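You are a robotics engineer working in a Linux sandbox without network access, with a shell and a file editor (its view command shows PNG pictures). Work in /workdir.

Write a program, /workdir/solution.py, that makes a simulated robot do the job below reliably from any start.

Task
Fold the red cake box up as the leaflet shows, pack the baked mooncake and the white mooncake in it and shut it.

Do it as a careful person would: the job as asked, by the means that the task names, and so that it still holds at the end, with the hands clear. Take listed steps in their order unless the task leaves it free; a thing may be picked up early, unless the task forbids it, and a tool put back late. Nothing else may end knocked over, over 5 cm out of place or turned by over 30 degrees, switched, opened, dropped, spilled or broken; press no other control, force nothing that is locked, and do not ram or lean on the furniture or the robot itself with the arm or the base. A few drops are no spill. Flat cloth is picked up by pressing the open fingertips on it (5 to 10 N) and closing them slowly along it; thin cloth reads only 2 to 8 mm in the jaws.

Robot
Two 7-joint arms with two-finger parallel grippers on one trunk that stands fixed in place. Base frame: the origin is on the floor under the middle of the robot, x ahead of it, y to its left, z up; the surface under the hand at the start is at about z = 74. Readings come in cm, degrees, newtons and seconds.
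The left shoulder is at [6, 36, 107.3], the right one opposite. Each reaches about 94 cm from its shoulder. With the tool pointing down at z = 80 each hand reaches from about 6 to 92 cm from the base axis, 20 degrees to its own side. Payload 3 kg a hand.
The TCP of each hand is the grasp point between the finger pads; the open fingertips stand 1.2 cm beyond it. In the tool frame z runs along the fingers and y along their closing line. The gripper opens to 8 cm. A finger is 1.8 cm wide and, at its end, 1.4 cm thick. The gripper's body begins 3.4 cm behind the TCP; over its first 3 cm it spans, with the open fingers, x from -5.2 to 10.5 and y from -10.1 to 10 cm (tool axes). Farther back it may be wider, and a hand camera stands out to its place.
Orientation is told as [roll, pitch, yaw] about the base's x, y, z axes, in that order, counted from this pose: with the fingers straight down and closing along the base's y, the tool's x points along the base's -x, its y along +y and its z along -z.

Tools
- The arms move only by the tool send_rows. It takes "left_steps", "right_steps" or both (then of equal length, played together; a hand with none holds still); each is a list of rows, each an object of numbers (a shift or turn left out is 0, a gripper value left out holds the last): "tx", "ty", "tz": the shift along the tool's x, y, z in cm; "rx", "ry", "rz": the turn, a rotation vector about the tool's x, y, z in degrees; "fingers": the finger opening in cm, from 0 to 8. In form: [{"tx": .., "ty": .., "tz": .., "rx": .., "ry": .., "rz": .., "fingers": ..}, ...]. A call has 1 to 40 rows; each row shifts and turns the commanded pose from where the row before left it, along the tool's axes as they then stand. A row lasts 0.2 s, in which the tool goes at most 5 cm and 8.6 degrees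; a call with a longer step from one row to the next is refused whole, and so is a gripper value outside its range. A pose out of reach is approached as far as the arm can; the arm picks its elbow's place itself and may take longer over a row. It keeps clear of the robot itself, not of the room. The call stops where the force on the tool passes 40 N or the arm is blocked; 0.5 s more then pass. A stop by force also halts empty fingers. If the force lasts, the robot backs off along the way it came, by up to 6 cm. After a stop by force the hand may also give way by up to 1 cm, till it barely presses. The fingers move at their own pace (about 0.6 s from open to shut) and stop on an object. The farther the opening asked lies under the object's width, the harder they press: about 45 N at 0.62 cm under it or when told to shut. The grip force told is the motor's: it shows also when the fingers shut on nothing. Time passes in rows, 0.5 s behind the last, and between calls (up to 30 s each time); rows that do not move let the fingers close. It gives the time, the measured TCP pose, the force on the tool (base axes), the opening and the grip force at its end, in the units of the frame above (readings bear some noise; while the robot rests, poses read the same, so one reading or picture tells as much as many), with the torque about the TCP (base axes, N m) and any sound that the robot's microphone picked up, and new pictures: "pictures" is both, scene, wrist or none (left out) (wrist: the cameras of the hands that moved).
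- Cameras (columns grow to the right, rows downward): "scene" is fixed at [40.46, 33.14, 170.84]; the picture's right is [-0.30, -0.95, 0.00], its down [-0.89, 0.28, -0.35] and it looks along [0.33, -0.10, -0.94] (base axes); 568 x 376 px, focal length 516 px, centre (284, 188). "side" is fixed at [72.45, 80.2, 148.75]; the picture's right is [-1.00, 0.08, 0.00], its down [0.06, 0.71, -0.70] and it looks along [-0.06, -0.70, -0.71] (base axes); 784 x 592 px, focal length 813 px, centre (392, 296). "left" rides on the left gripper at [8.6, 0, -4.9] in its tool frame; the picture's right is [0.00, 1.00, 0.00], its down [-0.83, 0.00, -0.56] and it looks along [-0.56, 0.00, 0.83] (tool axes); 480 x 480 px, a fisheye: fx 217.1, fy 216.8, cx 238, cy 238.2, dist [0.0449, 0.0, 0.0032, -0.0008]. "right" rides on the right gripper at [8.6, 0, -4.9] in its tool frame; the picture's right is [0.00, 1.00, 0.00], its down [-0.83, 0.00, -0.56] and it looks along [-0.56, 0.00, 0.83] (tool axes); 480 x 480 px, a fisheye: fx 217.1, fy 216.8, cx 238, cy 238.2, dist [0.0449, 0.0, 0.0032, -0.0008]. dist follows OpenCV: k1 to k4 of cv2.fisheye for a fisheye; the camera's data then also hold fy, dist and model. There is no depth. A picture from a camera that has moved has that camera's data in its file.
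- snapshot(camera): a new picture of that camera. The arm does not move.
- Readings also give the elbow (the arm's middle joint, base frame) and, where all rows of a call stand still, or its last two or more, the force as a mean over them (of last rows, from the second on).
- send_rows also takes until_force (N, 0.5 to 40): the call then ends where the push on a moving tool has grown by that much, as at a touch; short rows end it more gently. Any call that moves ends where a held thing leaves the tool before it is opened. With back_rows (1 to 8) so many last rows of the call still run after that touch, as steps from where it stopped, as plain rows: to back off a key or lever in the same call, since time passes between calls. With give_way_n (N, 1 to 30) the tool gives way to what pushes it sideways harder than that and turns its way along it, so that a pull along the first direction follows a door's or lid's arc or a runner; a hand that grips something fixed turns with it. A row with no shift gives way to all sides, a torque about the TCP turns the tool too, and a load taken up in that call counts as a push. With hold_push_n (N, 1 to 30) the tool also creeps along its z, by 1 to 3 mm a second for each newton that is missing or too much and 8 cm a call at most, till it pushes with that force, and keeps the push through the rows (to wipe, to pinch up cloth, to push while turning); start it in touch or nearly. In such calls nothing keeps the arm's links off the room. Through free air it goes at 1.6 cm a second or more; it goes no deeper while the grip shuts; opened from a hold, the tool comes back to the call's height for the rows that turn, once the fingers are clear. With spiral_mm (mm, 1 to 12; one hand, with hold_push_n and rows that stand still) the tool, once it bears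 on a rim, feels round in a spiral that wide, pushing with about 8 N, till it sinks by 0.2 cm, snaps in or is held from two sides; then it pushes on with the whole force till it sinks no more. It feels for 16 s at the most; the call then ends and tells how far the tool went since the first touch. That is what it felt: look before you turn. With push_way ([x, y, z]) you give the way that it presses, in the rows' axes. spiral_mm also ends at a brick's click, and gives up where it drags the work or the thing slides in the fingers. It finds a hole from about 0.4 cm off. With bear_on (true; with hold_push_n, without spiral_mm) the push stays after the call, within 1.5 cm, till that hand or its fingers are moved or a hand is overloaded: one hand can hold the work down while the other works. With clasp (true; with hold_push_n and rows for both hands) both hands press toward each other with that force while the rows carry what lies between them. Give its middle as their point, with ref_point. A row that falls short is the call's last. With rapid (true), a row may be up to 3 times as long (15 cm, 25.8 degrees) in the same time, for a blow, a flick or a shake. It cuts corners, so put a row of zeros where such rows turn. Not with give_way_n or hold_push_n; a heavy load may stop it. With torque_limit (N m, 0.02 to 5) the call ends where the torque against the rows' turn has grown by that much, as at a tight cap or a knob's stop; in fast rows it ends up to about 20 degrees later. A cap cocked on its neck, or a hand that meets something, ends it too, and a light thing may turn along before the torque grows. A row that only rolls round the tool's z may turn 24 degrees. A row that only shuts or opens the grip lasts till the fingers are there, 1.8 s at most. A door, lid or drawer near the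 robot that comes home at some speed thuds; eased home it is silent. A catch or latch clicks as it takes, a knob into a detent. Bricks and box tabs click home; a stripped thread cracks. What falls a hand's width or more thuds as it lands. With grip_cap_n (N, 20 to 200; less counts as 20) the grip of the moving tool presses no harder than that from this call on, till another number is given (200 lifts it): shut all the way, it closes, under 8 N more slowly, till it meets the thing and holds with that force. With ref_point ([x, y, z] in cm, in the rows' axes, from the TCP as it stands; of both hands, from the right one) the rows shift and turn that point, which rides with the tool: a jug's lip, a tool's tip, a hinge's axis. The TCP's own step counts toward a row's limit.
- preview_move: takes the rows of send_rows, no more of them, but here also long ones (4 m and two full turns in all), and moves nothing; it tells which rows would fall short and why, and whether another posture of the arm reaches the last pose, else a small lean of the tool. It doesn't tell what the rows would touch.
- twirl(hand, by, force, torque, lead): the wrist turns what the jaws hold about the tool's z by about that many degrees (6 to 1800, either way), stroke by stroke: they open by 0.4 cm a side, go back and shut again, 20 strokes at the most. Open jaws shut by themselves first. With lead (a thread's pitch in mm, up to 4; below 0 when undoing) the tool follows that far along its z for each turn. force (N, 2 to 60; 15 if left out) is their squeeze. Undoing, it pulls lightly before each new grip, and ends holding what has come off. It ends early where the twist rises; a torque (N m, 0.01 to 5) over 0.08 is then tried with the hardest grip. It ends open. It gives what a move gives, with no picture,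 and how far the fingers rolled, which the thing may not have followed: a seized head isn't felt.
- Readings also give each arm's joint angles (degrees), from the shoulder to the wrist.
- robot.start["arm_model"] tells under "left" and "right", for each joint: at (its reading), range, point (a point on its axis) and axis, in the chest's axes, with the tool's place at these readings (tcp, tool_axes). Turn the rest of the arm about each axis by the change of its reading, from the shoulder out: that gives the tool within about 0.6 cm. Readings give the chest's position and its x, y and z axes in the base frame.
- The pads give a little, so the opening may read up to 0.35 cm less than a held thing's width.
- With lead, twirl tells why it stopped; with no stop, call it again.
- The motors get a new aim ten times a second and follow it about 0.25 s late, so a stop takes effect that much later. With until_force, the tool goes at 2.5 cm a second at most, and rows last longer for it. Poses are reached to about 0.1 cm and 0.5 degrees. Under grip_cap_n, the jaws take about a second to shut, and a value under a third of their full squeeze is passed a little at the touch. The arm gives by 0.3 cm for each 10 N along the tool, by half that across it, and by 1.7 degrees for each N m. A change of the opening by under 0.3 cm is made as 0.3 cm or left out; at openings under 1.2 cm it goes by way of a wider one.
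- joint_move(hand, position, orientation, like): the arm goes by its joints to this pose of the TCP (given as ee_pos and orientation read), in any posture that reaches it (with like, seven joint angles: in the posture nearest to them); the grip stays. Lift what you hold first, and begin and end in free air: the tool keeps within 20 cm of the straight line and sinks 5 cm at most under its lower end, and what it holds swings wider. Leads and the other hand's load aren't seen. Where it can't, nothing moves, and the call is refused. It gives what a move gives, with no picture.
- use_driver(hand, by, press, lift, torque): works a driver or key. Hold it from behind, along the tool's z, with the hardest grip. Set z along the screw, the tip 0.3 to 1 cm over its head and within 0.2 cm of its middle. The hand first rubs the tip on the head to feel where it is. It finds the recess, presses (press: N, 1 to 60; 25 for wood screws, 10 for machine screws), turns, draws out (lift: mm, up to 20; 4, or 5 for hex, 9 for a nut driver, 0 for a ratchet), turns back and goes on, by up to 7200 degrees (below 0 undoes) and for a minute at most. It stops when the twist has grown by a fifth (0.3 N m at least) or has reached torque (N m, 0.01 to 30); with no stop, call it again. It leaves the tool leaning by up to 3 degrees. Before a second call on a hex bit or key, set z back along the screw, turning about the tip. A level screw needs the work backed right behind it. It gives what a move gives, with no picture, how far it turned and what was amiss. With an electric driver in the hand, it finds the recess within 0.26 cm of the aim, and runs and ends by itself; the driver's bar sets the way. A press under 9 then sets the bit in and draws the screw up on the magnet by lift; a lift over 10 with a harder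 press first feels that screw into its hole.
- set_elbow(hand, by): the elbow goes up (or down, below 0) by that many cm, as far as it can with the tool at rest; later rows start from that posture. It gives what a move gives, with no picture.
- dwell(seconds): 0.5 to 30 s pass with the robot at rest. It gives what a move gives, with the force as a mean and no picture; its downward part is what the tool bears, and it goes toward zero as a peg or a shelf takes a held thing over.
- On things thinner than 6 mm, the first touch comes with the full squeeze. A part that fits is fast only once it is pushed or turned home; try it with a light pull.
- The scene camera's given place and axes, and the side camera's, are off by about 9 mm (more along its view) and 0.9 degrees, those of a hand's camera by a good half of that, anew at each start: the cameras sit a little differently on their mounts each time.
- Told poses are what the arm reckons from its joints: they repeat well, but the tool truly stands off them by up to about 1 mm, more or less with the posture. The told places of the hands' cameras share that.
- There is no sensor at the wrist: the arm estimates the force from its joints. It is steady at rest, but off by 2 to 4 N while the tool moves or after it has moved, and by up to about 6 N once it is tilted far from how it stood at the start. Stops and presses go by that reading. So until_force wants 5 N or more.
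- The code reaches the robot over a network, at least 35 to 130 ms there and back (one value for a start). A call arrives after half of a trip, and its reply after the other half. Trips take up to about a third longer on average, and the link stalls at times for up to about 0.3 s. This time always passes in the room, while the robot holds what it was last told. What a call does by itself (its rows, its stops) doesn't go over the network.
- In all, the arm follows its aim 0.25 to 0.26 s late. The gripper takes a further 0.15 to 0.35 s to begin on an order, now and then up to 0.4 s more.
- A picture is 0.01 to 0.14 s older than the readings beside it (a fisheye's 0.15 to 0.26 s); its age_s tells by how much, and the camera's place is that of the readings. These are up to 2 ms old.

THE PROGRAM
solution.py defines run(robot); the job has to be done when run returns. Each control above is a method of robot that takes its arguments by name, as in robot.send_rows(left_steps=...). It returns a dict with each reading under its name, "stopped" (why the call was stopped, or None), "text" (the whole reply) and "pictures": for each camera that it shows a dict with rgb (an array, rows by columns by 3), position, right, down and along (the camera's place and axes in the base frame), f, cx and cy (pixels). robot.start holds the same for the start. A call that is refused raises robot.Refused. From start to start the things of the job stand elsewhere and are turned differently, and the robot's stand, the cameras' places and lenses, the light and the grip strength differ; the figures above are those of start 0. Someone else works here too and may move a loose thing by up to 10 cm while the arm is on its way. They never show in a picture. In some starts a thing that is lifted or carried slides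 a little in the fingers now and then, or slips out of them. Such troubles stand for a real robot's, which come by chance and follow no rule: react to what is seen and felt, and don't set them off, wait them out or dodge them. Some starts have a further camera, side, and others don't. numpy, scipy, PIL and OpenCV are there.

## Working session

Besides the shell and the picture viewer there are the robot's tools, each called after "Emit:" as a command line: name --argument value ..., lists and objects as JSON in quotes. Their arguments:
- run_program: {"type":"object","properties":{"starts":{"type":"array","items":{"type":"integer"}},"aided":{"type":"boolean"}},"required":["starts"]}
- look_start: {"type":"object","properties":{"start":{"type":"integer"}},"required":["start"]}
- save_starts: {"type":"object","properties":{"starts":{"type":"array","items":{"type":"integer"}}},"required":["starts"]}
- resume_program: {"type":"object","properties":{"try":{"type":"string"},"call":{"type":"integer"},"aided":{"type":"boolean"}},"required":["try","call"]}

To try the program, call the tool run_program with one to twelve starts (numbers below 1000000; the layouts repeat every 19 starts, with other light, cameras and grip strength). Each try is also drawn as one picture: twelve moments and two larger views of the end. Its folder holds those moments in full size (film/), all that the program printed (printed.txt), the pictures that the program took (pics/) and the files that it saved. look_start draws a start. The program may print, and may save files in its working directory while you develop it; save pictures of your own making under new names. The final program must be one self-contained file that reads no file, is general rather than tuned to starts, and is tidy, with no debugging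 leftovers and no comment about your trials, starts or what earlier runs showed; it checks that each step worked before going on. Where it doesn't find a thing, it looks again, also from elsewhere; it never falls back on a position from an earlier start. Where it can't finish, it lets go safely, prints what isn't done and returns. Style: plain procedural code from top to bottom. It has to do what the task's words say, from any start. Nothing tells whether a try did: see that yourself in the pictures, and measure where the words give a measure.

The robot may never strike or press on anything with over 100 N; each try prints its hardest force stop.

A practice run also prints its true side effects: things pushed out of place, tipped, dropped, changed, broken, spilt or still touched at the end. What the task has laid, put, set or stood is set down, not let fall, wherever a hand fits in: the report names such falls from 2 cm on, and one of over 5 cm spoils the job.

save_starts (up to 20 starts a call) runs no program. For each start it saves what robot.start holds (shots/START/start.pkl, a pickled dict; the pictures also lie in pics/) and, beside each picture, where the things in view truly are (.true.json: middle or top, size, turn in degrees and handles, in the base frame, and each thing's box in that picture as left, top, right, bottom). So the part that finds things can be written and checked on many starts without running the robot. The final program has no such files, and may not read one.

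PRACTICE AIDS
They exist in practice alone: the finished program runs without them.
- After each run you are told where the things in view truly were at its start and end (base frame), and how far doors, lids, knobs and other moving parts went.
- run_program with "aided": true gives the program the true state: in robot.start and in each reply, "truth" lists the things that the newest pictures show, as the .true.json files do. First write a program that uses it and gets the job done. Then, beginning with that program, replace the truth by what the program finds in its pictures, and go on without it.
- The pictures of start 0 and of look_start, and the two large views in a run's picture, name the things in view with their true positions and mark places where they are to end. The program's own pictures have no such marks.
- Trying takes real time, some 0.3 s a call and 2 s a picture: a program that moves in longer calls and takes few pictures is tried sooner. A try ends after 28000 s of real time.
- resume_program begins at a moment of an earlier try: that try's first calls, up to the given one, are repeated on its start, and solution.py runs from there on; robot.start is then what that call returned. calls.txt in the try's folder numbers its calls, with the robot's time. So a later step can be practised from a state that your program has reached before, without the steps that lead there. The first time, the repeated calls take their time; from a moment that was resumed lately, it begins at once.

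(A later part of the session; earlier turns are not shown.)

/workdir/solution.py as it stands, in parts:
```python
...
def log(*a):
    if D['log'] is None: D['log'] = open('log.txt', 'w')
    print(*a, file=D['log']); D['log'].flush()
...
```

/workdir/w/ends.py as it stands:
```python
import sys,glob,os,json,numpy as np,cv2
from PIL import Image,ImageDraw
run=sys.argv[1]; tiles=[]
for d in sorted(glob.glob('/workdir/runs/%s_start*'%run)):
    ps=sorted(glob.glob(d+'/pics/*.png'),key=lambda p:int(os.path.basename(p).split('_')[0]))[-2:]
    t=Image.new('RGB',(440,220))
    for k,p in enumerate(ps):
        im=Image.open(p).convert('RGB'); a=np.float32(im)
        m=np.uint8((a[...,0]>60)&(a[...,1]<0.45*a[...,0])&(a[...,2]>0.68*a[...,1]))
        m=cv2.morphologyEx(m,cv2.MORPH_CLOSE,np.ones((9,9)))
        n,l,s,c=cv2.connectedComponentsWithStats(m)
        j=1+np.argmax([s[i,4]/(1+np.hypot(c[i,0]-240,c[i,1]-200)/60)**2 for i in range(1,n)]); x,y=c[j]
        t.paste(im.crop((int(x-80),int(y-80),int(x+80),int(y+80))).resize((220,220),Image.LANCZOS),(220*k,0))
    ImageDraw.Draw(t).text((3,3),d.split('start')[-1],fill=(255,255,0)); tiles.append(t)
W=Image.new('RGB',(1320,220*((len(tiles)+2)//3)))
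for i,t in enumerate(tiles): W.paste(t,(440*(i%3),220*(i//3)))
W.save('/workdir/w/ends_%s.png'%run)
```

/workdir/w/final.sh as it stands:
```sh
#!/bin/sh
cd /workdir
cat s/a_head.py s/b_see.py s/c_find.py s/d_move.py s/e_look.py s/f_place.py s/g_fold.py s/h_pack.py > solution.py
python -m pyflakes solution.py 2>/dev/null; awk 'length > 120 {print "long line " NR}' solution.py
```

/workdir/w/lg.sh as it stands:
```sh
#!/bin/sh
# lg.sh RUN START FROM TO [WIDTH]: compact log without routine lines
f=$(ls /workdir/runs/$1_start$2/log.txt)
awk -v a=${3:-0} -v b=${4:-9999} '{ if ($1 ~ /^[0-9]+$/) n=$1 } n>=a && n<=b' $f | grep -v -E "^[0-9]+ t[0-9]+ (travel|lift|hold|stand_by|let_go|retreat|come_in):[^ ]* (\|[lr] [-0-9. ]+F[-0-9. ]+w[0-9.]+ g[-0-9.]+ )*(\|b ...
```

Emit:
run_program --starts '[1995,1998,2005,2007,2011,2014,2017,2024,1996,2003,2009,2013]' --aided true

```text
start 1995: the program ran to its end; ended at 993 s after 409 calls; force stops 0; side effects: none; picture: runs/068_start1995/film.png
truly, at the start (base frame, cm): red cake box middle [63.1, 10.4, 74.1], turned 142.0 degrees; baked mooncake middle [89.4, 37.1, 76.1], turned 36.0 degrees; red cake box inside top [63.0, 10.3, 74.3], turned 142.0 degrees; white mooncake middle [80.7, 34.6, 76.1], turned 36.0 degrees; red cake box left lid wing middle [60.0, -9.9, 74.1], turned to 0.0 degrees (shut 90.0, open 0.0); red cake box left back ear middle [66.3, -3.5, 74.1], turned to 0.0 degrees (shut 90.0, open 0.0); cake box leaflet middle [88.8, -0.7, 87.3], turned -134.0 degrees; red cake box lid middle [52.3, -3.5, 74.1], turned to -0.0 degrees (shut 90.0, open 0.0); red cake box right front ear middle [60.1, 24.5, 74.1], turned to -0.0 degrees (shut 90.0, open 0.0); red cake box right side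 middle [54.4, 17.2, 74.1], turned to 0.0 degrees (shut 90.0, open 0.0); red cake box lid flap middle [47.3, -9.9, 74.1], turned to 0.0 degrees (shut 90.0, open 0.0); red cake box left side middle [71.9, 3.6, 74.1], turned to 0.0 degrees (shut 90.0, open 0.0); red cake box back wall middle [57.6, 3.2, 74.1], turned to -0.0 degrees (shut 90.0, open 0.0); red cake box right back ear middle [48.9, 10.1, 74.1], turned to 0.0 degrees (shut 90.0, open 0.0); red cake box right lid wing middle [44.2, 2.4, 74.1], turned to 0.0 degrees (shut 90.0, open 0.0); red cake box left front ear middle [77.5, 10.9, 74.1], turned to -0.0 degrees (shut 90.0, open 0.0)
truly, at the end (base frame, cm): red cake box middle [54.3, 20.1, 74.1], turned 20.0 degrees; baked mooncake middle [51.0, 19.0, 75.6], turned 55.0 degrees; red cake box inside top [54.2, 20.2, 74.3], turned 20.0 degrees; white mooncake middle [58.0, 21.5, 75.6], turned 57.0 degrees
truly, parts that move: red cake box left lid wing turns from 90 (shut) to 0 (open) degrees: 0 at the start, 0 to 172 on the way, 92.1 at the end; red cake box left back ear turns from 90 (shut) to 0 (open) degrees: 0 at the start, -17.3 to 172 on the way, 89.5 at the end; red cake box lid turns from 90 (shut) to 0 (open) degrees: -0 at the start, -1.3 to 91.9 on the way, 91.9 at the end; red cake box right front ear turns from 90 (shut) to 0 (open) degrees: -0 at the start, -20.8 to 149.1 on the way, 89.6 at the end; red cake box right side turns from 90 (shut) to 0 (open) degrees: 0 at the start, 0 to 144.2 on the way, 90.5 at the end; red cake box lid flap turns from 90 (shut) to 0 (open) degrees: 0 at the start, 0 to 109.6 on the way, 88.2 at the end; red cake box left side turns from 90 (shut) to 0 (open) degrees: 0 at the start, 0 to 142.8 on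 the way, 89.3 at the end; red cake box back wall turns from 90 (shut) to 0 (open) degrees: -0 at the start, -0 to 90.5 on the way, 89.4 at the end
The box is folded, packed and shut.
troubles None calls 409 clock 993

start 1998: the program ran to its end; ended at 1077 s after 453 calls; force stops 0; side effects: none; picture: runs/068_start1998/film.png
truly, at the start (base frame, cm): red cake box middle [59.9, 14.1, 74.1], turned 117.0 degrees; baked mooncake middle [85.0, 38.8, 76.1], turned 113.0 degrees; red cake box inside top [59.7, 14.0, 74.3], turned 117.0 degrees; white mooncake middle [85.5, 29.8, 76.1], turned 113.0 degrees; red cake box left lid wing middle [48.3, -2.9, 74.1], turned to 0.0 degrees (shut 90.0, open 0.0); red cake box left back ear middle [56.8, 0.2, 74.1], turned to 0.0 degrees (shut 90.0, open 0.0); red cake box lid middle [44.1, 6.2, 74.1], turned to -0.0 degrees (shut 90.0, open 0.0); red cake box lid flap middle [36.9, 2.6, 74.1], turned to 0.0 degrees (shut 90.0, open 0.0); red cake box back wall middle [51.8, 10.0, 74.1], turned to -0.0 degrees (shut 90.0, open 0.0); red cake box left side middle [64.8, 4.2, 74.1], turned to 0.0 degrees (shut 90.0, open 0.0); red cake box right lid wing middle [39.4, 15.0, 74.1], turned to 0.0 degrees (shut 90.0, open 0.0); red cake box right back ear middle [46.9, 19.9, 74.1], turned to 0.0 degrees (shut 90.0, open 0.0); red cake box right front ear middle [63.2, 28.1, 74.1], turned to -0.0 degrees (shut 90.0, open 0.0); red cake box right side middle [54.9, 24.0, 74.1], turned to 0.0 degrees (shut 90.0, open 0.0); red cake box left front ear middle [73.1, 8.3, 74.1], turned to -0.0 degrees (shut 90.0, open 0.0); cake box leaflet middle [84.4, -1.9, 87.3], turned -137.0 degrees
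truly, at the end (base frame, cm): red cake box middle [54.3, 19.9, 74.1], turned 19.0 degrees; baked mooncake middle [51.2, 18.9, 75.6], turned 130.0 degrees; red cake box inside top [54.3, 20.0, 74.3], turned 19.0 degrees; white mooncake middle [58.0, 21.2, 75.6], turned 136.0 degrees
truly, parts that move: red cake box left lid wing turns from 90 (shut) to 0 (open) degrees: 0 at the start, 0 to 172 on the way, 91.6 at the end; red cake box left back ear turns from 90 (shut) to 0 (open) degrees: 0 at the start, -19.8 to 172 on the way, 89.5 at the end; red cake box lid turns from 90 (shut) to 0 (open) degrees: -0 at the start, -1.4 to 92.6 on the way, 92.6 at the end; red cake box lid flap turns from 90 (shut) to 0 (open) degrees: 0 at the start, 0 to 106.3 on the way, 87.4 at the end; red cake box back wall turns from 90 (shut) to 0 (open) degrees: -0 at the start, -0 to 90.5 on the way, 88.8 at the end; red cake box left side turns from 90 (shut) to 0 (open) degrees: 0 at the start, 0 to 143.8 on the way, 89.3 at the end; red cake box right lid wing turns from 90 (shut) to 0 (open) degrees: 0 at the start, 0 to 172 on the way, 96.6 at the end; red cake box right back ear turns from 90 (shut) to 0 (open) degrees: 0 at the start, -19.7 to 170.1 on the way, 89.5 at the end
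The box is folded, packed and shut.
troubles ['303:a hand fell short'] calls 453 clock 1077

start 2005: the program ran to its end; ended at 1036 s after 425 calls; force stops 0; side effects: none; picture: runs/068_start2005/film.png
truly, at the start (base frame, cm): red cake box middle [56.8, 13.7, 74.1], turned 107.0 degrees; baked mooncake middle [76.7, 36.6, 76.1], turned -84.0 degrees; red cake box inside top [56.6, 13.6, 74.3], turned 107.0 degrees; white mooncake middle [78.8, 45.3, 76.1], turned -84.0 degrees; red cake box left back ear middle [51.4, 0.5, 74.1], turned to 0.0 degrees (shut 90.0, open 0.0); red cake box left side middle [60.0, 3.1, 74.1], turned to 0.0 degrees (shut 90.0, open 0.0); cake box leaflet middle [77.0, -7.7, 87.3], turned -134.0 degrees; red cake box left front ear middle [68.9, 5.8, 74.1], turned to -0.0 degrees (shut 90.0, open 0.0); red cake box left lid wing middle [42.6, -1.1, 74.1], turned to 0.0 degrees (shut 90.0, open 0.0); red cake box back wall middle [48.1, 11.0, 74.1], turned to -0.0 degrees (shut 90.0, open 0.0); red cake box lid middle [39.9, 8.5, 74.1], turned to -0.0 degrees (shut 90.0, open 0.0); red cake box front wall middle [65.5, 16.3, 74.1], turned to -0.0 degrees (shut 90.0, open 0.0); red cake box wall top middle [68.1, 17.1, 74.1], turned to -0.0 degrees (shut 90.0, open 0.0); red cake box inner wall middle [70.7, 17.9, 74.1], turned to -0.0 degrees (shut 90.0, open 0.0); red cake box lid flap middle [32.2, 6.1, 74.1], turned to 0.0 degrees (shut 90.0, open 0.0); red cake box right back ear middle [44.9, 21.6, 74.1], turned to 0.0 degrees (shut 90.0, open 0.0)
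truly, at the end (base frame, cm): red cake box middle [53.8, 20.0, 74.1], turned 21.0 degrees; baked mooncake middle [50.7, 18.8, 75.6], turned -64.0 degrees; red cake box inside top [53.7, 20.1, 74.3], turned 21.0 degrees; white mooncake middle [57.5, 21.4, 75.6], turned -71.0 degrees
truly, parts that move: red cake box left back ear turns from 90 (shut) to 0 (open) degrees: 0 at the start, -17.4 to 171.8 on the way, 89.5 at the end; red cake box left side turns from 90 (shut) to 0 (open) degrees: 0 at the start, 0 to 142.8 on the way, 89.2 at the end; red cake box left front ear turns from 90 (shut) to 0 (open) degrees: -0 at the start, -17.4 to 148.4 on the way, 89.6 at the end; red cake box left lid wing turns from 90 (shut) to 0 (open) degrees: 0 at the start, 0 to 172 on the way, 92.3 at the end; red cake box back wall turns from 90 (shut) to 0 (open) degrees: -0 at the start, -0 to 90.6 on the way, 89.1 at the end; red cake box lid turns from 90 (shut) to 0 (open) degrees: -0 at the start, -1.4 to 91.7 on the way, 91.7 at the end; red cake box front wall turns from 90 (shut) to 0 (open) degrees: -0 at the start, -0 to 91.1 on the way, 89.5 at the end; red cake box wall top turns from 90 (shut) to 0 (open) degrees: -0 at the start, -0.1 to 97.8 on the way, 81.1 at the end
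The box is folded, packed and shut.
troubles None calls 425 clock 1036

start 2007: the program ran to its end; ended at 992 s after 427 calls; force stops 0; side effects: none; picture: runs/068_start2007/film.png
truly, at the start (base frame, cm): red cake box middle [54.3, 3.5, 74.1], turned -60.0 degrees; baked mooncake middle [80.3, 39.6, 76.1], turned 123.0 degrees; red cake box inside top [54.4, 3.6, 74.3], turned -60.0 degrees; white mooncake middle [82.4, 30.8, 76.1], turned 123.0 degrees; red cake box right front ear middle [51.8, -10.7, 74.1], turned to -0.0 degrees (shut 90.0, open 0.0); red cake box wall top middle [44.0, -2.4, 74.1], turned to -0.0 degrees (shut 90.0, open 0.0); red cake box front wall middle [46.4, -1.1, 74.1], turned to -0.0 degrees (shut 90.0, open 0.0); red cake box inner wall middle [41.7, -3.8, 74.1], turned to 0.0 degrees (shut 90.0, open 0.0); red cake box right side middle [59.8, -6.1, 74.1], turned to 0.0 degrees (shut 90.0, open 0.0); red cake box left front ear middle [40.7, 8.4, 74.1], turned to -0.0 degrees (shut 90.0, open 0.0); red cake box left side middle [48.7, 13.1, 74.1], turned to 0.0 degrees (shut 90.0, open 0.0); red cake box right back ear middle [67.6, -1.6, 74.1], turned to 0.0 degrees (shut 90.0, open 0.0); red cake box back wall middle [62.1, 8.0, 74.1], turned to -0.0 degrees (shut 90.0, open 0.0); red cake box left back ear middle [56.6, 17.5, 74.1], turned to 0.0 degrees (shut 90.0, open 0.0); red cake box left lid wing middle [64.8, 21.1, 74.1], turned to 0.0 degrees (shut 90.0, open 0.0); cake box leaflet middle [81.8, -6.6, 87.3], turned -137.0 degrees
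truly, at the end (base frame, cm): red cake box middle [54.0, 20.0, 74.1], turned 19.0 degrees; baked mooncake middle [50.9, 18.9, 75.6], turned 139.0 degrees; red cake box inside top [54.0, 20.2, 74.3], turned 19.0 degrees; white mooncake middle [57.9, 21.3, 75.6], turned 146.0 degrees
truly, parts that move: red cake box right front ear turns from 90 (shut) to 0 (open) degrees: -0 at the start, -18.6 to 150.5 on the way, 89.6 at the end; red cake box wall top turns from 90 (shut) to 0 (open) degrees: -0 at the start, -0.2 to 97.5 on the way, 81.8 at the end; red cake box front wall turns from 90 (shut) to 0 (open) degrees: -0 at the start, -0.1 to 91.3 on the way, 89.5 at the end; red cake box inner wall turns from 90 (shut) to 0 (open) degrees: 0 at the start, 0 to 107.8 on the way, 97.3 at the end; red cake box right side turns from 90 (shut) to 0 (open) degrees: 0 at the start, 0 to 143.4 on the way, 90.8 at the end; red cake box left front ear turns from 90 (shut) to 0 (open) degrees: -0 at the start, -21.7 to 149 on the way, 89.6 at the end; red cake box left side turns from 90 (shut) to 0 (open) degrees: 0 at the start, 0 to 144.4 on the way, 89.3 at the end; red cake box right back ear turns from 90 (shut) to 0 (open) degrees: 0 at the start, -18.6 to 171.4 on the way, 89.6 at the end
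The box is folded, packed and shut.
troubles None calls 427 clock 992

start 2011: the program ran to its end; ended at 1012 s after 430 calls; force stops 0; side effects: none; picture: runs/068_start2011/film.png
truly, at the start (base frame, cm): red cake box middle [48.0, 9.9, 74.1], turned -62.0 degrees; baked mooncake middle [85.1, 31.7, 76.1], turned -70.0 degrees; red cake box inside top [48.1, 10.0, 74.3], turned -62.0 degrees; white mooncake middle [85.2, 40.7, 76.1], turned -70.0 degrees; red cake box right front ear middle [44.9, -4.2, 74.1], turned to -0.0 degrees (shut 90.0, open 0.0); red cake box right side middle [53.1, 0.1, 74.1], turned to 0.0 degrees (shut 90.0, open 0.0); red cake box front wall middle [39.9, 5.7, 74.1], turned to -0.0 degrees (shut 90.0, open 0.0); red cake box wall top middle [37.5, 4.4, 74.1], turned to -0.0 degrees (shut 90.0, open 0.0); red cake box inner wall middle [35.1, 3.2, 74.1], turned to 0.0 degrees (shut 90.0, open 0.0); red cake box right back ear middle [61.1, 4.3, 74.1], turned to 0.0 degrees (shut 90.0, open 0.0); red cake box left lid wing middle [59.2, 27.0, 74.1], turned to 0.0 degrees (shut 90.0, open 0.0); red cake box left back ear middle [50.8, 23.9, 74.1], turned to 0.0 degrees (shut 90.0, open 0.0); red cake box back wall middle [56.0, 14.1, 74.1], turned to -0.0 degrees (shut 90.0, open 0.0); red cake box left front ear middle [34.7, 15.4, 74.1], turned to -0.0 degrees (shut 90.0, open 0.0); red cake box right lid wing middle [68.5, 9.3, 74.1], turned to 0.0 degrees (shut 90.0, open 0.0); cake box leaflet middle [80.9, -1.6, 87.3], turned -136.0 degrees
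truly, at the end (base frame, cm): red cake box middle [53.8, 19.7, 74.1], turned 20.0 degrees; baked mooncake middle [50.6, 18.7, 75.6], turned -47.0 degrees; red cake box inside top [53.8, 19.8, 74.3], turned 20.0 degrees; white mooncake middle [57.4, 21.2, 75.6], turned -54.0 degrees
truly, parts that move: red cake box right front ear turns from 90 (shut) to 0 (open) degrees: -0 at the start, -16.6 to 150.3 on the way, 89.6 at the end; red cake box right side turns from 90 (shut) to 0 (open) degrees: 0 at the start, 0 to 142.5 on the way, 90.4 at the end; red cake box front wall turns from 90 (shut) to 0 (open) degrees: -0 at the start, -0.2 to 91.3 on the way, 89.5 at the end; red cake box wall top turns from 90 (shut) to 0 (open) degrees: -0 at the start, -0.2 to 97.6 on the way, 81.4 at the end; red cake box inner wall turns from 90 (shut) to 0 (open) degrees: 0 at the start, 0 to 108.1 on the way, 97.6 at the end; red cake box right back ear turns from 90 (shut) to 0 (open) degrees: 0 at the start, -16.6 to 171.5 on the way, 89.5 at the end; red cake box left lid wing turns from 90 (shut) to 0 (open) degrees: 0 at the start, 0 to 172 on the way, 91.6 at the end; red cake box left back ear turns from 90 (shut) to 0 (open) degrees: 0 at the start, -20.3 to 172 on the way, 89.5 at the end
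The box is folded, packed and shut.
troubles None calls 430 clock 1012

start 2014: the program ran to its end; ended at 1001 s after 412 calls; force stops 0; side effects: none; picture: runs/068_start2014/film.png
truly, at the start (base frame, cm): red cake box middle [63.1, 10.4, 74.1], turned 142.0 degrees; baked mooncake middle [89.4, 37.1, 76.1], turned 36.0 degrees; red cake box inside top [63.0, 10.3, 74.3], turned 142.0 degrees; white mooncake middle [80.7, 34.6, 76.1], turned 36.0 degrees; red cake box right front ear middle [60.1, 24.5, 74.1], turned to -0.0 degrees (shut 90.0, open 0.0); red cake box right lid wing middle [44.2, 2.4, 74.1], turned to 0.0 degrees (shut 90.0, open 0.0); red cake box lid flap middle [47.3, -9.9, 74.1], turned to 0.0 degrees (shut 90.0, open 0.0); red cake box lid middle [52.3, -3.5, 74.1], turned to -0.0 degrees (shut 90.0, open 0.0); red cake box right back ear middle [48.9, 10.1, 74.1], turned to 0.0 degrees (shut 90.0, open 0.0); red cake box right side middle [54.4, 17.2, 74.1], turned to 0.0 degrees (shut 90.0, open 0.0); red cake box back wall middle [57.6, 3.2, 74.1], turned to -0.0 degrees (shut 90.0, open 0.0); red cake box left lid wing middle [60.0, -9.9, 74.1], turned to 0.0 degrees (shut 90.0, open 0.0); red cake box inner wall middle [72.1, 21.8, 74.1], turned to -0.0 degrees (shut 90.0, open 0.0); red cake box wall top middle [70.4, 19.7, 74.1], turned to -0.0 degrees (shut 90.0, open 0.0); red cake box front wall middle [68.7, 17.6, 74.1], turned to -0.0 degrees (shut 90.0, open 0.0); red cake box left back ear middle [66.3, -3.5, 74.1], turned to 0.0 degrees (shut 90.0, open 0.0)
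truly, at the end (base frame, cm): red cake box middle [54.2, 20.2, 74.1], turned 19.0 degrees; baked mooncake middle [50.9, 19.3, 75.6], turned 57.0 degrees; red cake box inside top [54.1, 20.3, 74.3], turned 19.0 degrees; white mooncake middle [57.9, 21.6, 75.6], turned 57.0 degrees
truly, parts that move: red cake box right front ear turns from 90 (shut) to 0 (open) degrees: -0 at the start, -20.8 to 149.9 on the way, 89.6 at the end; red cake box right lid wing turns from 90 (shut) to 0 (open) degrees: 0 at the start, 0 to 172 on the way, 96.7 at the end; red cake box lid flap turns from 90 (shut) to 0 (open) degrees: 0 at the start, 0 to 107.9 on the way, 88.1 at the end; red cake box lid turns from 90 (shut) to 0 (open) degrees: -0 at the start, -1.3 to 92 on the way, 92 at the end; red cake box right back ear turns from 90 (shut) to 0 (open) degrees: 0 at the start, -20.8 to 170.2 on the way, 89.6 at the end; red cake box right side turns from 90 (shut) to 0 (open) degrees: 0 at the start, 0 to 144.1 on the way, 90.6 at the end; red cake box back wall turns from 90 (shut) to 0 (open) degrees: -0 at the start, -0 to 90.5 on the way, 89.3 at the end; red cake box left lid wing turns from 90 (shut) to 0 (open) degrees: 0 at the start, 0 to 172 on the way, 91.7 at the end
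The box is folded, packed and shut.
troubles None calls 412 clock 1001

start 2017: the program ran to its end; ended at 1012 s after 430 calls; force stops 0; side effects: none; picture: runs/068_start2017/film.png
truly, at the start (base frame, cm): red cake box middle [59.9, 14.1, 74.1], turned 117.0 degrees; baked mooncake middle [85.0, 38.8, 76.1], turned 113.0 degrees; red cake box inside top [59.7, 14.0, 74.3], turned 117.0 degrees; white mooncake middle [85.5, 29.8, 76.1], turned 113.0 degrees; red cake box left lid wing middle [48.3, -2.9, 74.1], turned to 0.0 degrees (shut 90.0, open 0.0); red cake box left back ear middle [56.8, 0.2, 74.1], turned to 0.0 degrees (shut 90.0, open 0.0); red cake box lid middle [44.1, 6.2, 74.1], turned to -0.0 degrees (shut 90.0, open 0.0); red cake box left side middle [64.8, 4.2, 74.1], turned to 0.0 degrees (shut 90.0, open 0.0); red cake box back wall middle [51.8, 10.0, 74.1], turned to -0.0 degrees (shut 90.0, open 0.0); red cake box lid flap middle [36.9, 2.6, 74.1], turned to 0.0 degrees (shut 90.0, open 0.0); red cake box right front ear middle [63.2, 28.1, 74.1], turned to -0.0 degrees (shut 90.0, open 0.0); red cake box right side middle [54.9, 24.0, 74.1], turned to 0.0 degrees (shut 90.0, open 0.0); red cake box left front ear middle [73.1, 8.3, 74.1], turned to -0.0 degrees (shut 90.0, open 0.0); cake box leaflet middle [84.4, -1.9, 87.3], turned -137.0 degrees; red cake box right lid wing middle [39.4, 15.0, 74.1], turned to 0.0 degrees (shut 90.0, open 0.0); red cake box right back ear middle [46.9, 19.9, 74.1], turned to 0.0 degrees (shut 90.0, open 0.0)
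truly, at the end (base frame, cm): red cake box middle [54.2, 20.0, 74.1], turned 20.0 degrees; baked mooncake middle [51.0, 18.9, 75.6], turned 131.0 degrees; red cake box inside top [54.2, 20.2, 74.3], turned 20.0 degrees; white mooncake middle [58.0, 21.5, 75.6], turned 137.0 degrees
truly, parts that move: red cake box left lid wing turns from 90 (shut) to 0 (open) degrees: 0 at the start, 0 to 172 on the way, 91.6 at the end; red cake box left back ear turns from 90 (shut) to 0 (open) degrees: 0 at the start, -15.6 to 172 on the way, 89.5 at the end; red cake box lid turns from 90 (shut) to 0 (open) degrees: -0 at the start, -1.4 to 91.8 on the way, 91.8 at the end; red cake box left side turns from 90 (shut) to 0 (open) degrees: 0 at the start, 0 to 142.1 on the way, 89.3 at the end; red cake box back wall turns from 90 (shut) to 0 (open) degrees: -0 at the start, -0 to 90.5 on the way, 89.3 at the end; red cake box lid flap turns from 90 (shut) to 0 (open) degrees: 0 at the start, 0 to 108.3 on the way, 88.3 at the end; red cake box right front ear turns from 90 (shut) to 0 (open) degrees: -0 at the start, -20.5 to 152.6 on the way, 89.6 at the end; red cake box right side turns from 90 (shut) to 0 (open) degrees: 0 at the start, 0 to 144 on the way, 90.1 at the end
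The box is folded, packed and shut.
troubles None calls 430 clock 1012

start 2024: the program ran to its end; ended at 1004 s after 425 calls; force stops 0; side effects: none; picture: runs/068_start2024/film.png
truly, at the start (base frame, cm): red cake box middle [56.8, 13.7, 74.1], turned 107.0 degrees; baked mooncake middle [76.7, 36.6, 76.1], turned -84.0 degrees; red cake box inside top [56.6, 13.6, 74.3], turned 107.0 degrees; white mooncake middle [78.8, 45.3, 76.1], turned -84.0 degrees; red cake box left back ear middle [51.4, 0.5, 74.1], turned to 0.0 degrees (shut 90.0, open 0.0); red cake box left side middle [60.0, 3.1, 74.1], turned to 0.0 degrees (shut 90.0, open 0.0); cake box leaflet middle [77.0, -7.7, 87.3], turned -134.0 degrees; red cake box left lid wing middle [42.6, -1.1, 74.1], turned to 0.0 degrees (shut 90.0, open 0.0); red cake box back wall middle [48.1, 11.0, 74.1], turned to -0.0 degrees (shut 90.0, open 0.0); red cake box left front ear middle [68.9, 5.8, 74.1], turned to -0.0 degrees (shut 90.0, open 0.0); red cake box lid middle [39.9, 8.5, 74.1], turned to -0.0 degrees (shut 90.0, open 0.0); red cake box front wall middle [65.5, 16.3, 74.1], turned to -0.0 degrees (shut 90.0, open 0.0); red cake box wall top middle [68.1, 17.1, 74.1], turned to -0.0 degrees (shut 90.0, open 0.0); red cake box inner wall middle [70.7, 17.9, 74.1], turned to -0.0 degrees (shut 90.0, open 0.0); red cake box right back ear middle [44.9, 21.6, 74.1], turned to 0.0 degrees (shut 90.0, open 0.0); red cake box lid flap middle [32.2, 6.1, 74.1], turned to 0.0 degrees (shut 90.0, open 0.0)
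truly, at the end (base frame, cm): red cake box middle [54.1, 20.0, 74.1], turned 21.0 degrees; baked mooncake middle [50.9, 19.0, 75.6], turned -63.0 degrees; red cake box inside top [54.1, 20.1, 74.3], turned 21.0 degrees; white mooncake middle [57.7, 21.8, 75.6], turned -71.0 degrees
truly, parts that move: red cake box left back ear turns from 90 (shut) to 0 (open) degrees: 0 at the start, -19.2 to 171.9 on the way, 89.5 at the end; red cake box left side turns from 90 (shut) to 0 (open) degrees: 0 at the start, 0 to 143.6 on the way, 89.3 at the end; red cake box left lid wing turns from 90 (shut) to 0 (open) degrees: 0 at the start, 0 to 172 on the way, 91.4 at the end; red cake box back wall turns from 90 (shut) to 0 (open) degrees: -0 at the start, -0 to 90.5 on the way, 89 at the end; red cake box left front ear turns from 90 (shut) to 0 (open) degrees: -0 at the start, -19.2 to 145.8 on the way, 89.6 at the end; red cake box lid turns from 90 (shut) to 0 (open) degrees: -0 at the start, -1.2 to 92.2 on the way, 92.2 at the end; red cake box front wall turns from 90 (shut) to 0 (open) degrees: -0 at the start, -0 to 91.3 on the way, 89.4 at the end; red cake box wall top turns from 90 (shut) to 0 (open) degrees: -0 at the start, -0.1 to 97.4 on the way, 82.8 at the end
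The box is folded, packed and shut.
troubles None calls 425 clock 1004

start 1996: the program ran to its end; ended at 941 s after 419 calls; force stops 0; side effects: none; picture: runs/068_start1996/film.png
truly, at the start (base frame, cm): red cake box middle [54.7, -5.1, 74.1], turned 52.0 degrees; baked mooncake middle [89.3, -16.1, 76.1], turned -21.0 degrees; red cake box inside top [54.6, -5.0, 74.3], turned 52.0 degrees; white mooncake middle [82.5, -10.1, 76.1], turned -21.0 degrees; red cake box right back ear middle [54.4, 9.2, 74.1], turned to 0.0 degrees (shut 90.0, open 0.0); red cake box right lid wing middle [46.7, 13.8, 74.1], turned to 0.0 degrees (shut 90.0, open 0.0); red cake box right side middle [61.5, 3.6, 74.1], turned to 0.0 degrees (shut 90.0, open 0.0); red cake box back wall middle [47.6, 0.5, 74.1], turned to -0.0 degrees (shut 90.0, open 0.0); red cake box lid middle [40.8, 5.7, 74.1], turned to -0.0 degrees (shut 90.0, open 0.0); cake box leaflet middle [70.7, -37.2, 87.3], turned 175.0 degrees; red cake box left front ear middle [55.3, -19.5, 74.1], turned to -0.0 degrees (shut 90.0, open 0.0); red cake box lid flap middle [34.4, 10.7, 74.1], turned to 0.0 degrees (shut 90.0, open 0.0); red cake box right front ear middle [68.8, -2.0, 74.1], turned to -0.0 degrees (shut 90.0, open 0.0); red cake box left side middle [47.9, -13.8, 74.1], turned to -0.0 degrees (shut 90.0, open 0.0); red cake box front wall middle [61.9, -10.7, 74.1], turned to -0.0 degrees (shut 90.0, open 0.0); red cake box left lid wing middle [34.5, -2.0, 74.1], turned to 0.0 degrees (shut 90.0, open 0.0)
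truly, at the end (base frame, cm): red cake box middle [52.8, 0.4, 74.1], turned -1.0 degrees; baked mooncake middle [49.3, 0.5, 75.6], turned -41.0 degrees; red cake box inside top [52.8, 0.5, 74.3], turned -1.0 degrees; white mooncake middle [56.7, 0.6, 75.6], turned -41.0 degrees; cake box leaflet middle [70.7, -37.2, 87.3], turned 175.0 degrees
truly, parts that move: red cake box right back ear turns from 90 (shut) to 0 (open) degrees: 0 at the start, -20.1 to 172 on the way, 89.4 at the end; red cake box right lid wing turns from 90 (shut) to 0 (open) degrees: 0 at the start, 0 to 172 on the way, 98.5 at the end; red cake box right side turns from 90 (shut) to 0 (open) degrees: 0 at the start, 0 to 143.9 on the way, 89.3 at the end; red cake box back wall turns from 90 (shut) to 0 (open) degrees: -0 at the start, -0 to 90.5 on the way, 87.2 at the end; red cake box lid turns from 90 (shut) to 0 (open) degrees: -0 at the start, -1.3 to 90.7 on the way, 90.4 at the end; red cake box left front ear turns from 90 (shut) to 0 (open) degrees: -0 at the start, -24.9 to 154.7 on the way, 89.6 at the end; red cake box lid flap turns from 90 (shut) to 0 (open) degrees: 0 at the start, 0 to 111.6 on the way, 88.8 at the end; red cake box right front ear turns from 90 (shut) to 0 (open) degrees: -0 at the start, -20.1 to 153.7 on the way, 89.6 at the end
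The box is folded, packed and shut.
troubles None calls 419 clock 941

start 2003: the program ran to its end; ended at 967 s after 415 calls; force stops 0; side effects: none; picture: runs/068_start2003/film.png
truly, at the start (base frame, cm): red cake box middle [54.8, -1.5, 74.1], turned 118.0 degrees; baked mooncake middle [89.1, 4.6, 76.1], turned 85.0 degrees; red cake box inside top [54.7, -1.6, 74.3], turned 118.0 degrees; white mooncake middle [85.3, -3.5, 76.1], turned 85.0 degrees; cake box leaflet middle [57.5, -33.3, 87.3], turned -166.0 degrees; red cake box right front ear middle [57.8, 12.6, 74.1], turned to -0.0 degrees (shut 90.0, open 0.0); red cake box right side middle [49.6, 8.2, 74.1], turned to 0.0 degrees (shut 90.0, open 0.0); red cake box right back ear middle [41.7, 3.9, 74.1], turned to 0.0 degrees (shut 90.0, open 0.0); red cake box front wall middle [62.8, 2.7, 74.1], turned to -0.0 degrees (shut 90.0, open 0.0); red cake box wall top middle [65.2, 4.0, 74.1], turned to -0.0 degrees (shut 90.0, open 0.0); red cake box left back ear middle [52.1, -15.5, 74.1], turned to 0.0 degrees (shut 90.0, open 0.0); red cake box left side middle [60.0, -11.3, 74.1], turned to 0.0 degrees (shut 90.0, open 0.0); red cake box inner wall middle [67.6, 5.3, 74.1], turned to 0.0 degrees (shut 90.0, open 0.0); red cake box right lid wing middle [34.3, -1.2, 74.1], turned to 0.0 degrees (shut 90.0, open 0.0); red cake box left lid wing middle [43.7, -18.8, 74.1], turned to 0.0 degrees (shut 90.0, open 0.0); red cake box left front ear middle [68.2, -6.9, 74.1], turned to -0.0 degrees (shut 90.0, open 0.0)
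truly, at the end (base frame, cm): red cake box middle [52.6, 0.3, 74.1], turned 0.0 degrees; baked mooncake middle [48.7, 0.3, 75.6], turned 105.0 degrees; red cake box inside top [52.6, 0.5, 74.3], turned 0.0 degrees; white mooncake middle [56.4, 0.5, 75.6], turned 68.0 degrees; cake box leaflet middle [57.5, -33.3, 87.3], turned -166.0 degrees
truly, parts that move: red cake box right front ear turns from 90 (shut) to 0 (open) degrees: -0 at the start, -17.6 to 153.9 on the way, 89.6 at the end; red cake box right side turns from 90 (shut) to 0 (open) degrees: 0 at the start, 0 to 142.9 on the way, 90.3 at the end; red cake box right back ear turns from 90 (shut) to 0 (open) degrees: 0 at the start, -17.6 to 172 on the way, 89.4 at the end; red cake box front wall turns from 90 (shut) to 0 (open) degrees: -0 at the start, -0 to 91.4 on the way, 89.5 at the end; red cake box wall top turns from 90 (shut) to 0 (open) degrees: -0 at the start, -0 to 97.6 on the way, 81.1 at the end; red cake box left back ear turns from 90 (shut) to 0 (open) degrees: 0 at the start, -23.7 to 171.7 on the way, 89.4 at the end; red cake box left side turns from 90 (shut) to 0 (open) degrees: 0 at the start, 0 to 145.4 on the way, 90.4 at the end; red cake box inner wall turns from 90 (shut) to 0 (open) degrees: 0 at the start, 0 to 107.1 on the way, 98 at the end
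The box is folded, packed and shut.
troubles None calls 415 clock 967

start 2009: the program ran to its end; ended at 1040 s after 464 calls; force stops 0; side effects: none; picture: runs/068_start2009/film.png
truly, at the start (base frame, cm): red cake box middle [57.8, -19.3, 74.1], turned 93.0 degrees; baked mooncake middle [88.3, -30.0, 76.1], turned -90.0 degrees; red cake box inside top [57.6, -19.3, 74.3], turned 93.0 degrees; white mooncake middle [91.4, -21.6, 76.1], turned -90.0 degrees; cake box leaflet middle [60.3, -53.8, 87.3], turned 169.0 degrees; red cake box left back ear middle [49.4, -30.9, 74.1], turned to 0.0 degrees (shut 90.0, open 0.0); red cake box left side middle [58.4, -30.4, 74.1], turned to 0.0 degrees (shut 90.0, open 0.0); red cake box right back ear middle [48.1, -8.8, 74.1], turned to 0.0 degrees (shut 90.0, open 0.0); red cake box right side middle [57.2, -8.3, 74.1], turned to -0.0 degrees (shut 90.0, open 0.0); red cake box left lid wing middle [40.5, -30.3, 74.1], turned to 0.0 degrees (shut 90.0, open 0.0); red cake box left front ear middle [67.7, -29.8, 74.1], turned to -0.0 degrees (shut 90.0, open 0.0); red cake box right lid wing middle [39.3, -10.4, 74.1], turned to 0.0 degrees (shut 90.0, open 0.0); red cake box back wall middle [48.7, -19.8, 74.1], turned to -0.0 degrees (shut 90.0, open 0.0); red cake box right front ear middle [66.4, -7.7, 74.1], turned to -0.0 degrees (shut 90.0, open 0.0); red cake box lid middle [40.2, -20.3, 74.1], turned to -0.0 degrees (shut 90.0, open 0.0); red cake box front wall middle [66.9, -18.8, 74.1], turned to -0.0 degrees (shut 90.0, open 0.0)
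truly, at the end (base frame, cm): red cake box middle [53.0, -19.5, 74.1], turned -1.0 degrees; baked mooncake middle [49.8, -19.2, 75.6], turned -96.0 degrees; red cake box inside top [53.0, -19.3, 74.3], turned -1.0 degrees; white mooncake middle [56.9, -19.3, 75.6], turned -106.0 degrees; cake box leaflet middle [60.3, -54.3, 87.3], turned 170.0 degrees; red cake box wall top middle [52.9, -25.8, 79.0], turned to 80.6 degrees (shut 90.0, open 0.0); red cake box left front ear middle [47.2, -25.7, 76.6], turned to 89.6 degrees (shut 90.0, open 0.0); red cake box front wall middle [52.9, -26.2, 76.6], turned to 89.5 degrees (shut 90.0, open 0.0)
truly, parts that move: red cake box left back ear turns from 90 (shut) to 0 (open) degrees: 0 at the start, -25.5 to 172 on the way, 89.4 at the end; red cake box left side turns from 90 (shut) to 0 (open) degrees: 0 at the start, 0 to 146.1 on the way, 89.7 at the end; red cake box right back ear turns from 90 (shut) to 0 (open) degrees: 0 at the start, -20.4 to 171 on the way, 89.4 at the end; red cake box right side turns from 90 (shut) to 0 (open) degrees: -0 at the start, -0 to 144 on the way, 90.3 at the end; red cake box left lid wing turns from 90 (shut) to 0 (open) degrees: 0 at the start, 0 to 172 on the way, 91.2 at the end; red cake box left front ear turns from 90 (shut) to 0 (open) degrees: -0 at the start, -25.5 to 155.1 on the way, 89.6 at the end; red cake box right lid wing turns from 90 (shut) to 0 (open) degrees: 0 at the start, 0 to 172 on the way, 95.1 at the end; red cake box back wall turns from 90 (shut) to 0 (open) degrees: -0 at the start, -0 to 90.6 on the way, 87.2 at the end
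The box is folded, packed and shut.
troubles ['247:stopped in row 8 (left hand): the force on the tool changed '] calls 464 clock 1040

start 2013: the program ran to its end; ended at 1062 s after 487 calls; force stops 0; side effects: none; picture: runs/068_start2013/film.png
truly, at the start (base frame, cm): red cake box middle [60.1, -0.4, 74.1], turned 67.0 degrees; baked mooncake middle [88.7, -9.0, 76.1], turned -58.0 degrees; red cake box inside top [59.9, -0.3, 74.3], turned 67.0 degrees; white mooncake middle [86.9, -0.1, 76.1], turned -58.0 degrees; cake box leaflet middle [60.1, -32.2, 87.3], turned -178.0 degrees; red cake box right lid wing middle [47.6, 15.9, 74.1], turned to 0.0 degrees (shut 90.0, open 0.0); red cake box right back ear middle [56.1, 13.3, 74.1], turned to 0.0 degrees (shut 90.0, open 0.0); red cake box left side middle [55.7, -10.6, 74.1], turned to -0.0 degrees (shut 90.0, open 0.0); red cake box left back ear middle [47.4, -7.0, 74.1], turned to 0.0 degrees (shut 90.0, open 0.0); red cake box right side middle [64.4, 9.8, 74.1], turned to -0.0 degrees (shut 90.0, open 0.0); red cake box left front ear middle [64.2, -14.2, 74.1], turned to -0.0 degrees (shut 90.0, open 0.0); red cake box lid middle [43.9, 6.6, 74.1], turned to -0.0 degrees (shut 90.0, open 0.0); red cake box back wall middle [51.7, 3.2, 74.1], turned to -0.0 degrees (shut 90.0, open 0.0); red cake box left lid wing middle [39.7, -2.5, 74.1], turned to 0.0 degrees (shut 90.0, open 0.0); red cake box lid flap middle [36.4, 9.8, 74.1], turned to 0.0 degrees (shut 90.0, open 0.0); red cake box right front ear middle [72.9, 6.1, 74.1], turned to -0.0 degrees (shut 90.0, open 0.0)
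truly, at the end (base frame, cm): red cake box middle [52.8, 0.5, 74.1], turned 0.0 degrees; baked mooncake middle [49.2, 0.4, 75.6], turned -75.0 degrees; red cake box inside top [52.8, 0.6, 74.3], turned 0.0 degrees; white mooncake middle [56.3, 0.6, 75.6], turned -44.0 degrees; cake box leaflet middle [60.1, -32.2, 87.3], turned -178.0 degrees
truly, parts that move: red cake box right lid wing turns from 90 (shut) to 0 (open) degrees: 0 at the start, 0 to 172 on the way, 99.3 at the end; red cake box right back ear turns from 90 (shut) to 0 (open) degrees: 0 at the start, -20.9 to 172 on the way, 89.5 at the end; red cake box left side turns from 90 (shut) to 0 (open) degrees: -0 at the start, -0 to 145.7 on the way, 90.6 at the end; red cake box left back ear turns from 90 (shut) to 0 (open) degrees: 0 at the start, -24.6 to 172 on the way, 89.5 at the end; red cake box right side turns from 90 (shut) to 0 (open) degrees: -0 at the start, -0 to 144.1 on the way, 89.4 at the end; red cake box left front ear turns from 90 (shut) to 0 (open) degrees: -0 at the start, -24.6 to 155.6 on the way, 89.6 at the end; red cake box lid turns from 90 (shut) to 0 (open) degrees: -0 at the start, -1.3 to 92.8 on the way, 92.8 at the end; red cake box back wall turns from 90 (shut) to 0 (open) degrees: -0 at the start, -0 to 90.5 on the way, 88.7 at the end
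The box is folded, packed and shut.
troubles None calls 487 clock 1062
```

```bash
cd /workdir; sh w/final.sh; sh w/lg.sh 068 1998 301 304 260; echo; sh w/lg.sh 068 2009 243 249 210; echo; grep -E "^####|== look" runs/068_start2013/log.txt | cut -c1-100 | sed 's/look cpu [0-9.]* //' | awk '/STEP 4/,/STEP 7/'
```

```text
303 t716 come_in:855<fold_flap |l -30.03 0.21 -0.92 F 2 0 2 w4.98 g0.0 |r -17.46 0.18 1.73 F 1 -7 24 w7.05 g1.4  left hand out of reach, row 1 (row 1: joint 6 at its end (1 is at the shoulder); short by 0.7 cm and 0.0 degrees)
     joints ('left', [112, -57, -133, 162, 5, -33, -89], [42.6, 33.8, 73.1]) ('right', [41, 66, 13, 65, 16, 51, -100], [51.7, 25.1, 75.7])
  !! TROUBLE a hand fell short
304 t718 insist:446<retreat |l -30.04 0.17 -0.89 F 1 0 1 w7.98 g0.0 |r -17.46 0.18 1.73 F 1 -7 24 w7.05 g1.5  

245 t561 travel:531 |l -19.11 -14.12 1.84 F -1 -1 1 w2.52 g0.0 |r -18.06 4.11 1.70 F 8 0 23 w3.94 g0.0 |box 33.9 -15.7 y-180 t1  
247 t564 overfold:902 |l -19.53 -12.60 3.06 F -2 -2 1 w2.52 g0.1 |r -18.14 4.18 1.75 F 3 1 3 w3.95 g0.0 |box 34.0 -16.1 y-180 t1 llw=17 stopped in row 8 (left hand): the force on the tool changed by as much as 
     joints ('left', [54, 40, -17, 113, 89, 35, -126], [53.5, -3.5, 77.1]) ('right', [11, 28, 8, 135, 58, 18, -127], [52.1, -20.3, 75.8])
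  !! TROUBLE stopped in row 8 (left hand): the force on the tool changed by as much as was asked; the commanded pose now lies on the row's line, as far along as the tool got
248 t566 insist:446<retreat |l -19.52 -12.62 3.07 F -2 -2 1 w8.00 g0.0 |r -18.14 4.18 1.74 F 2 1 3 w3.95 g0.1  

#### STEP 4 folding the lid's wings up after call 251
  == err -0.02 -0.06 yaw -0.1 at 33.5 4.0 179  | true bw=2 fw=90 iw=98 lbe=77 lfe=90 ls
  == err 0.01 -0.06 yaw -0.3 at 33.8 4.5 177 wing-1=1 wing+1=29 | true bw=3 fw=90 iw=98
  == err -0.04 0.01 yaw -0.4 at 33.9 4.6 177 wing+1=104 wing-1=95 | true bw=3 fw=90 iw=
#### STEP 5 folding the lid's flap up after call 323
  == err 0.06 0.00 yaw -0.5 at 52.5 -11.8 -90  | true bw=2 fw=90 iw=98 lbe=77 lfe=90 ll
  == err -0.05 -0.11 yaw -0.6 at 52.5 -11.9 -91 flap=48 | true bw=2 fw=90 iw=98 lbe=77 
#### STEP 6 raising the back wall after call 360
  == err -0.06 -0.13 yaw -0.0 at 52.7 5.2 -90  | true fw=90 iw=98 lbe=77 lf=46 lfe=90 l
  == err -0.13 -0.11 yaw 0.1 at 52.7 5.2 -90 back=34 lid=6 | true bw=35 fw=90 iw=98 lbe
#### STEP 7 packing the baked mooncake after call 403
```

```bash
cd /workdir; cmp solution.py w/sol_068.py && echo same; grep -c "truth\|open(\|log(" solution.py
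```

```text
same
0
```

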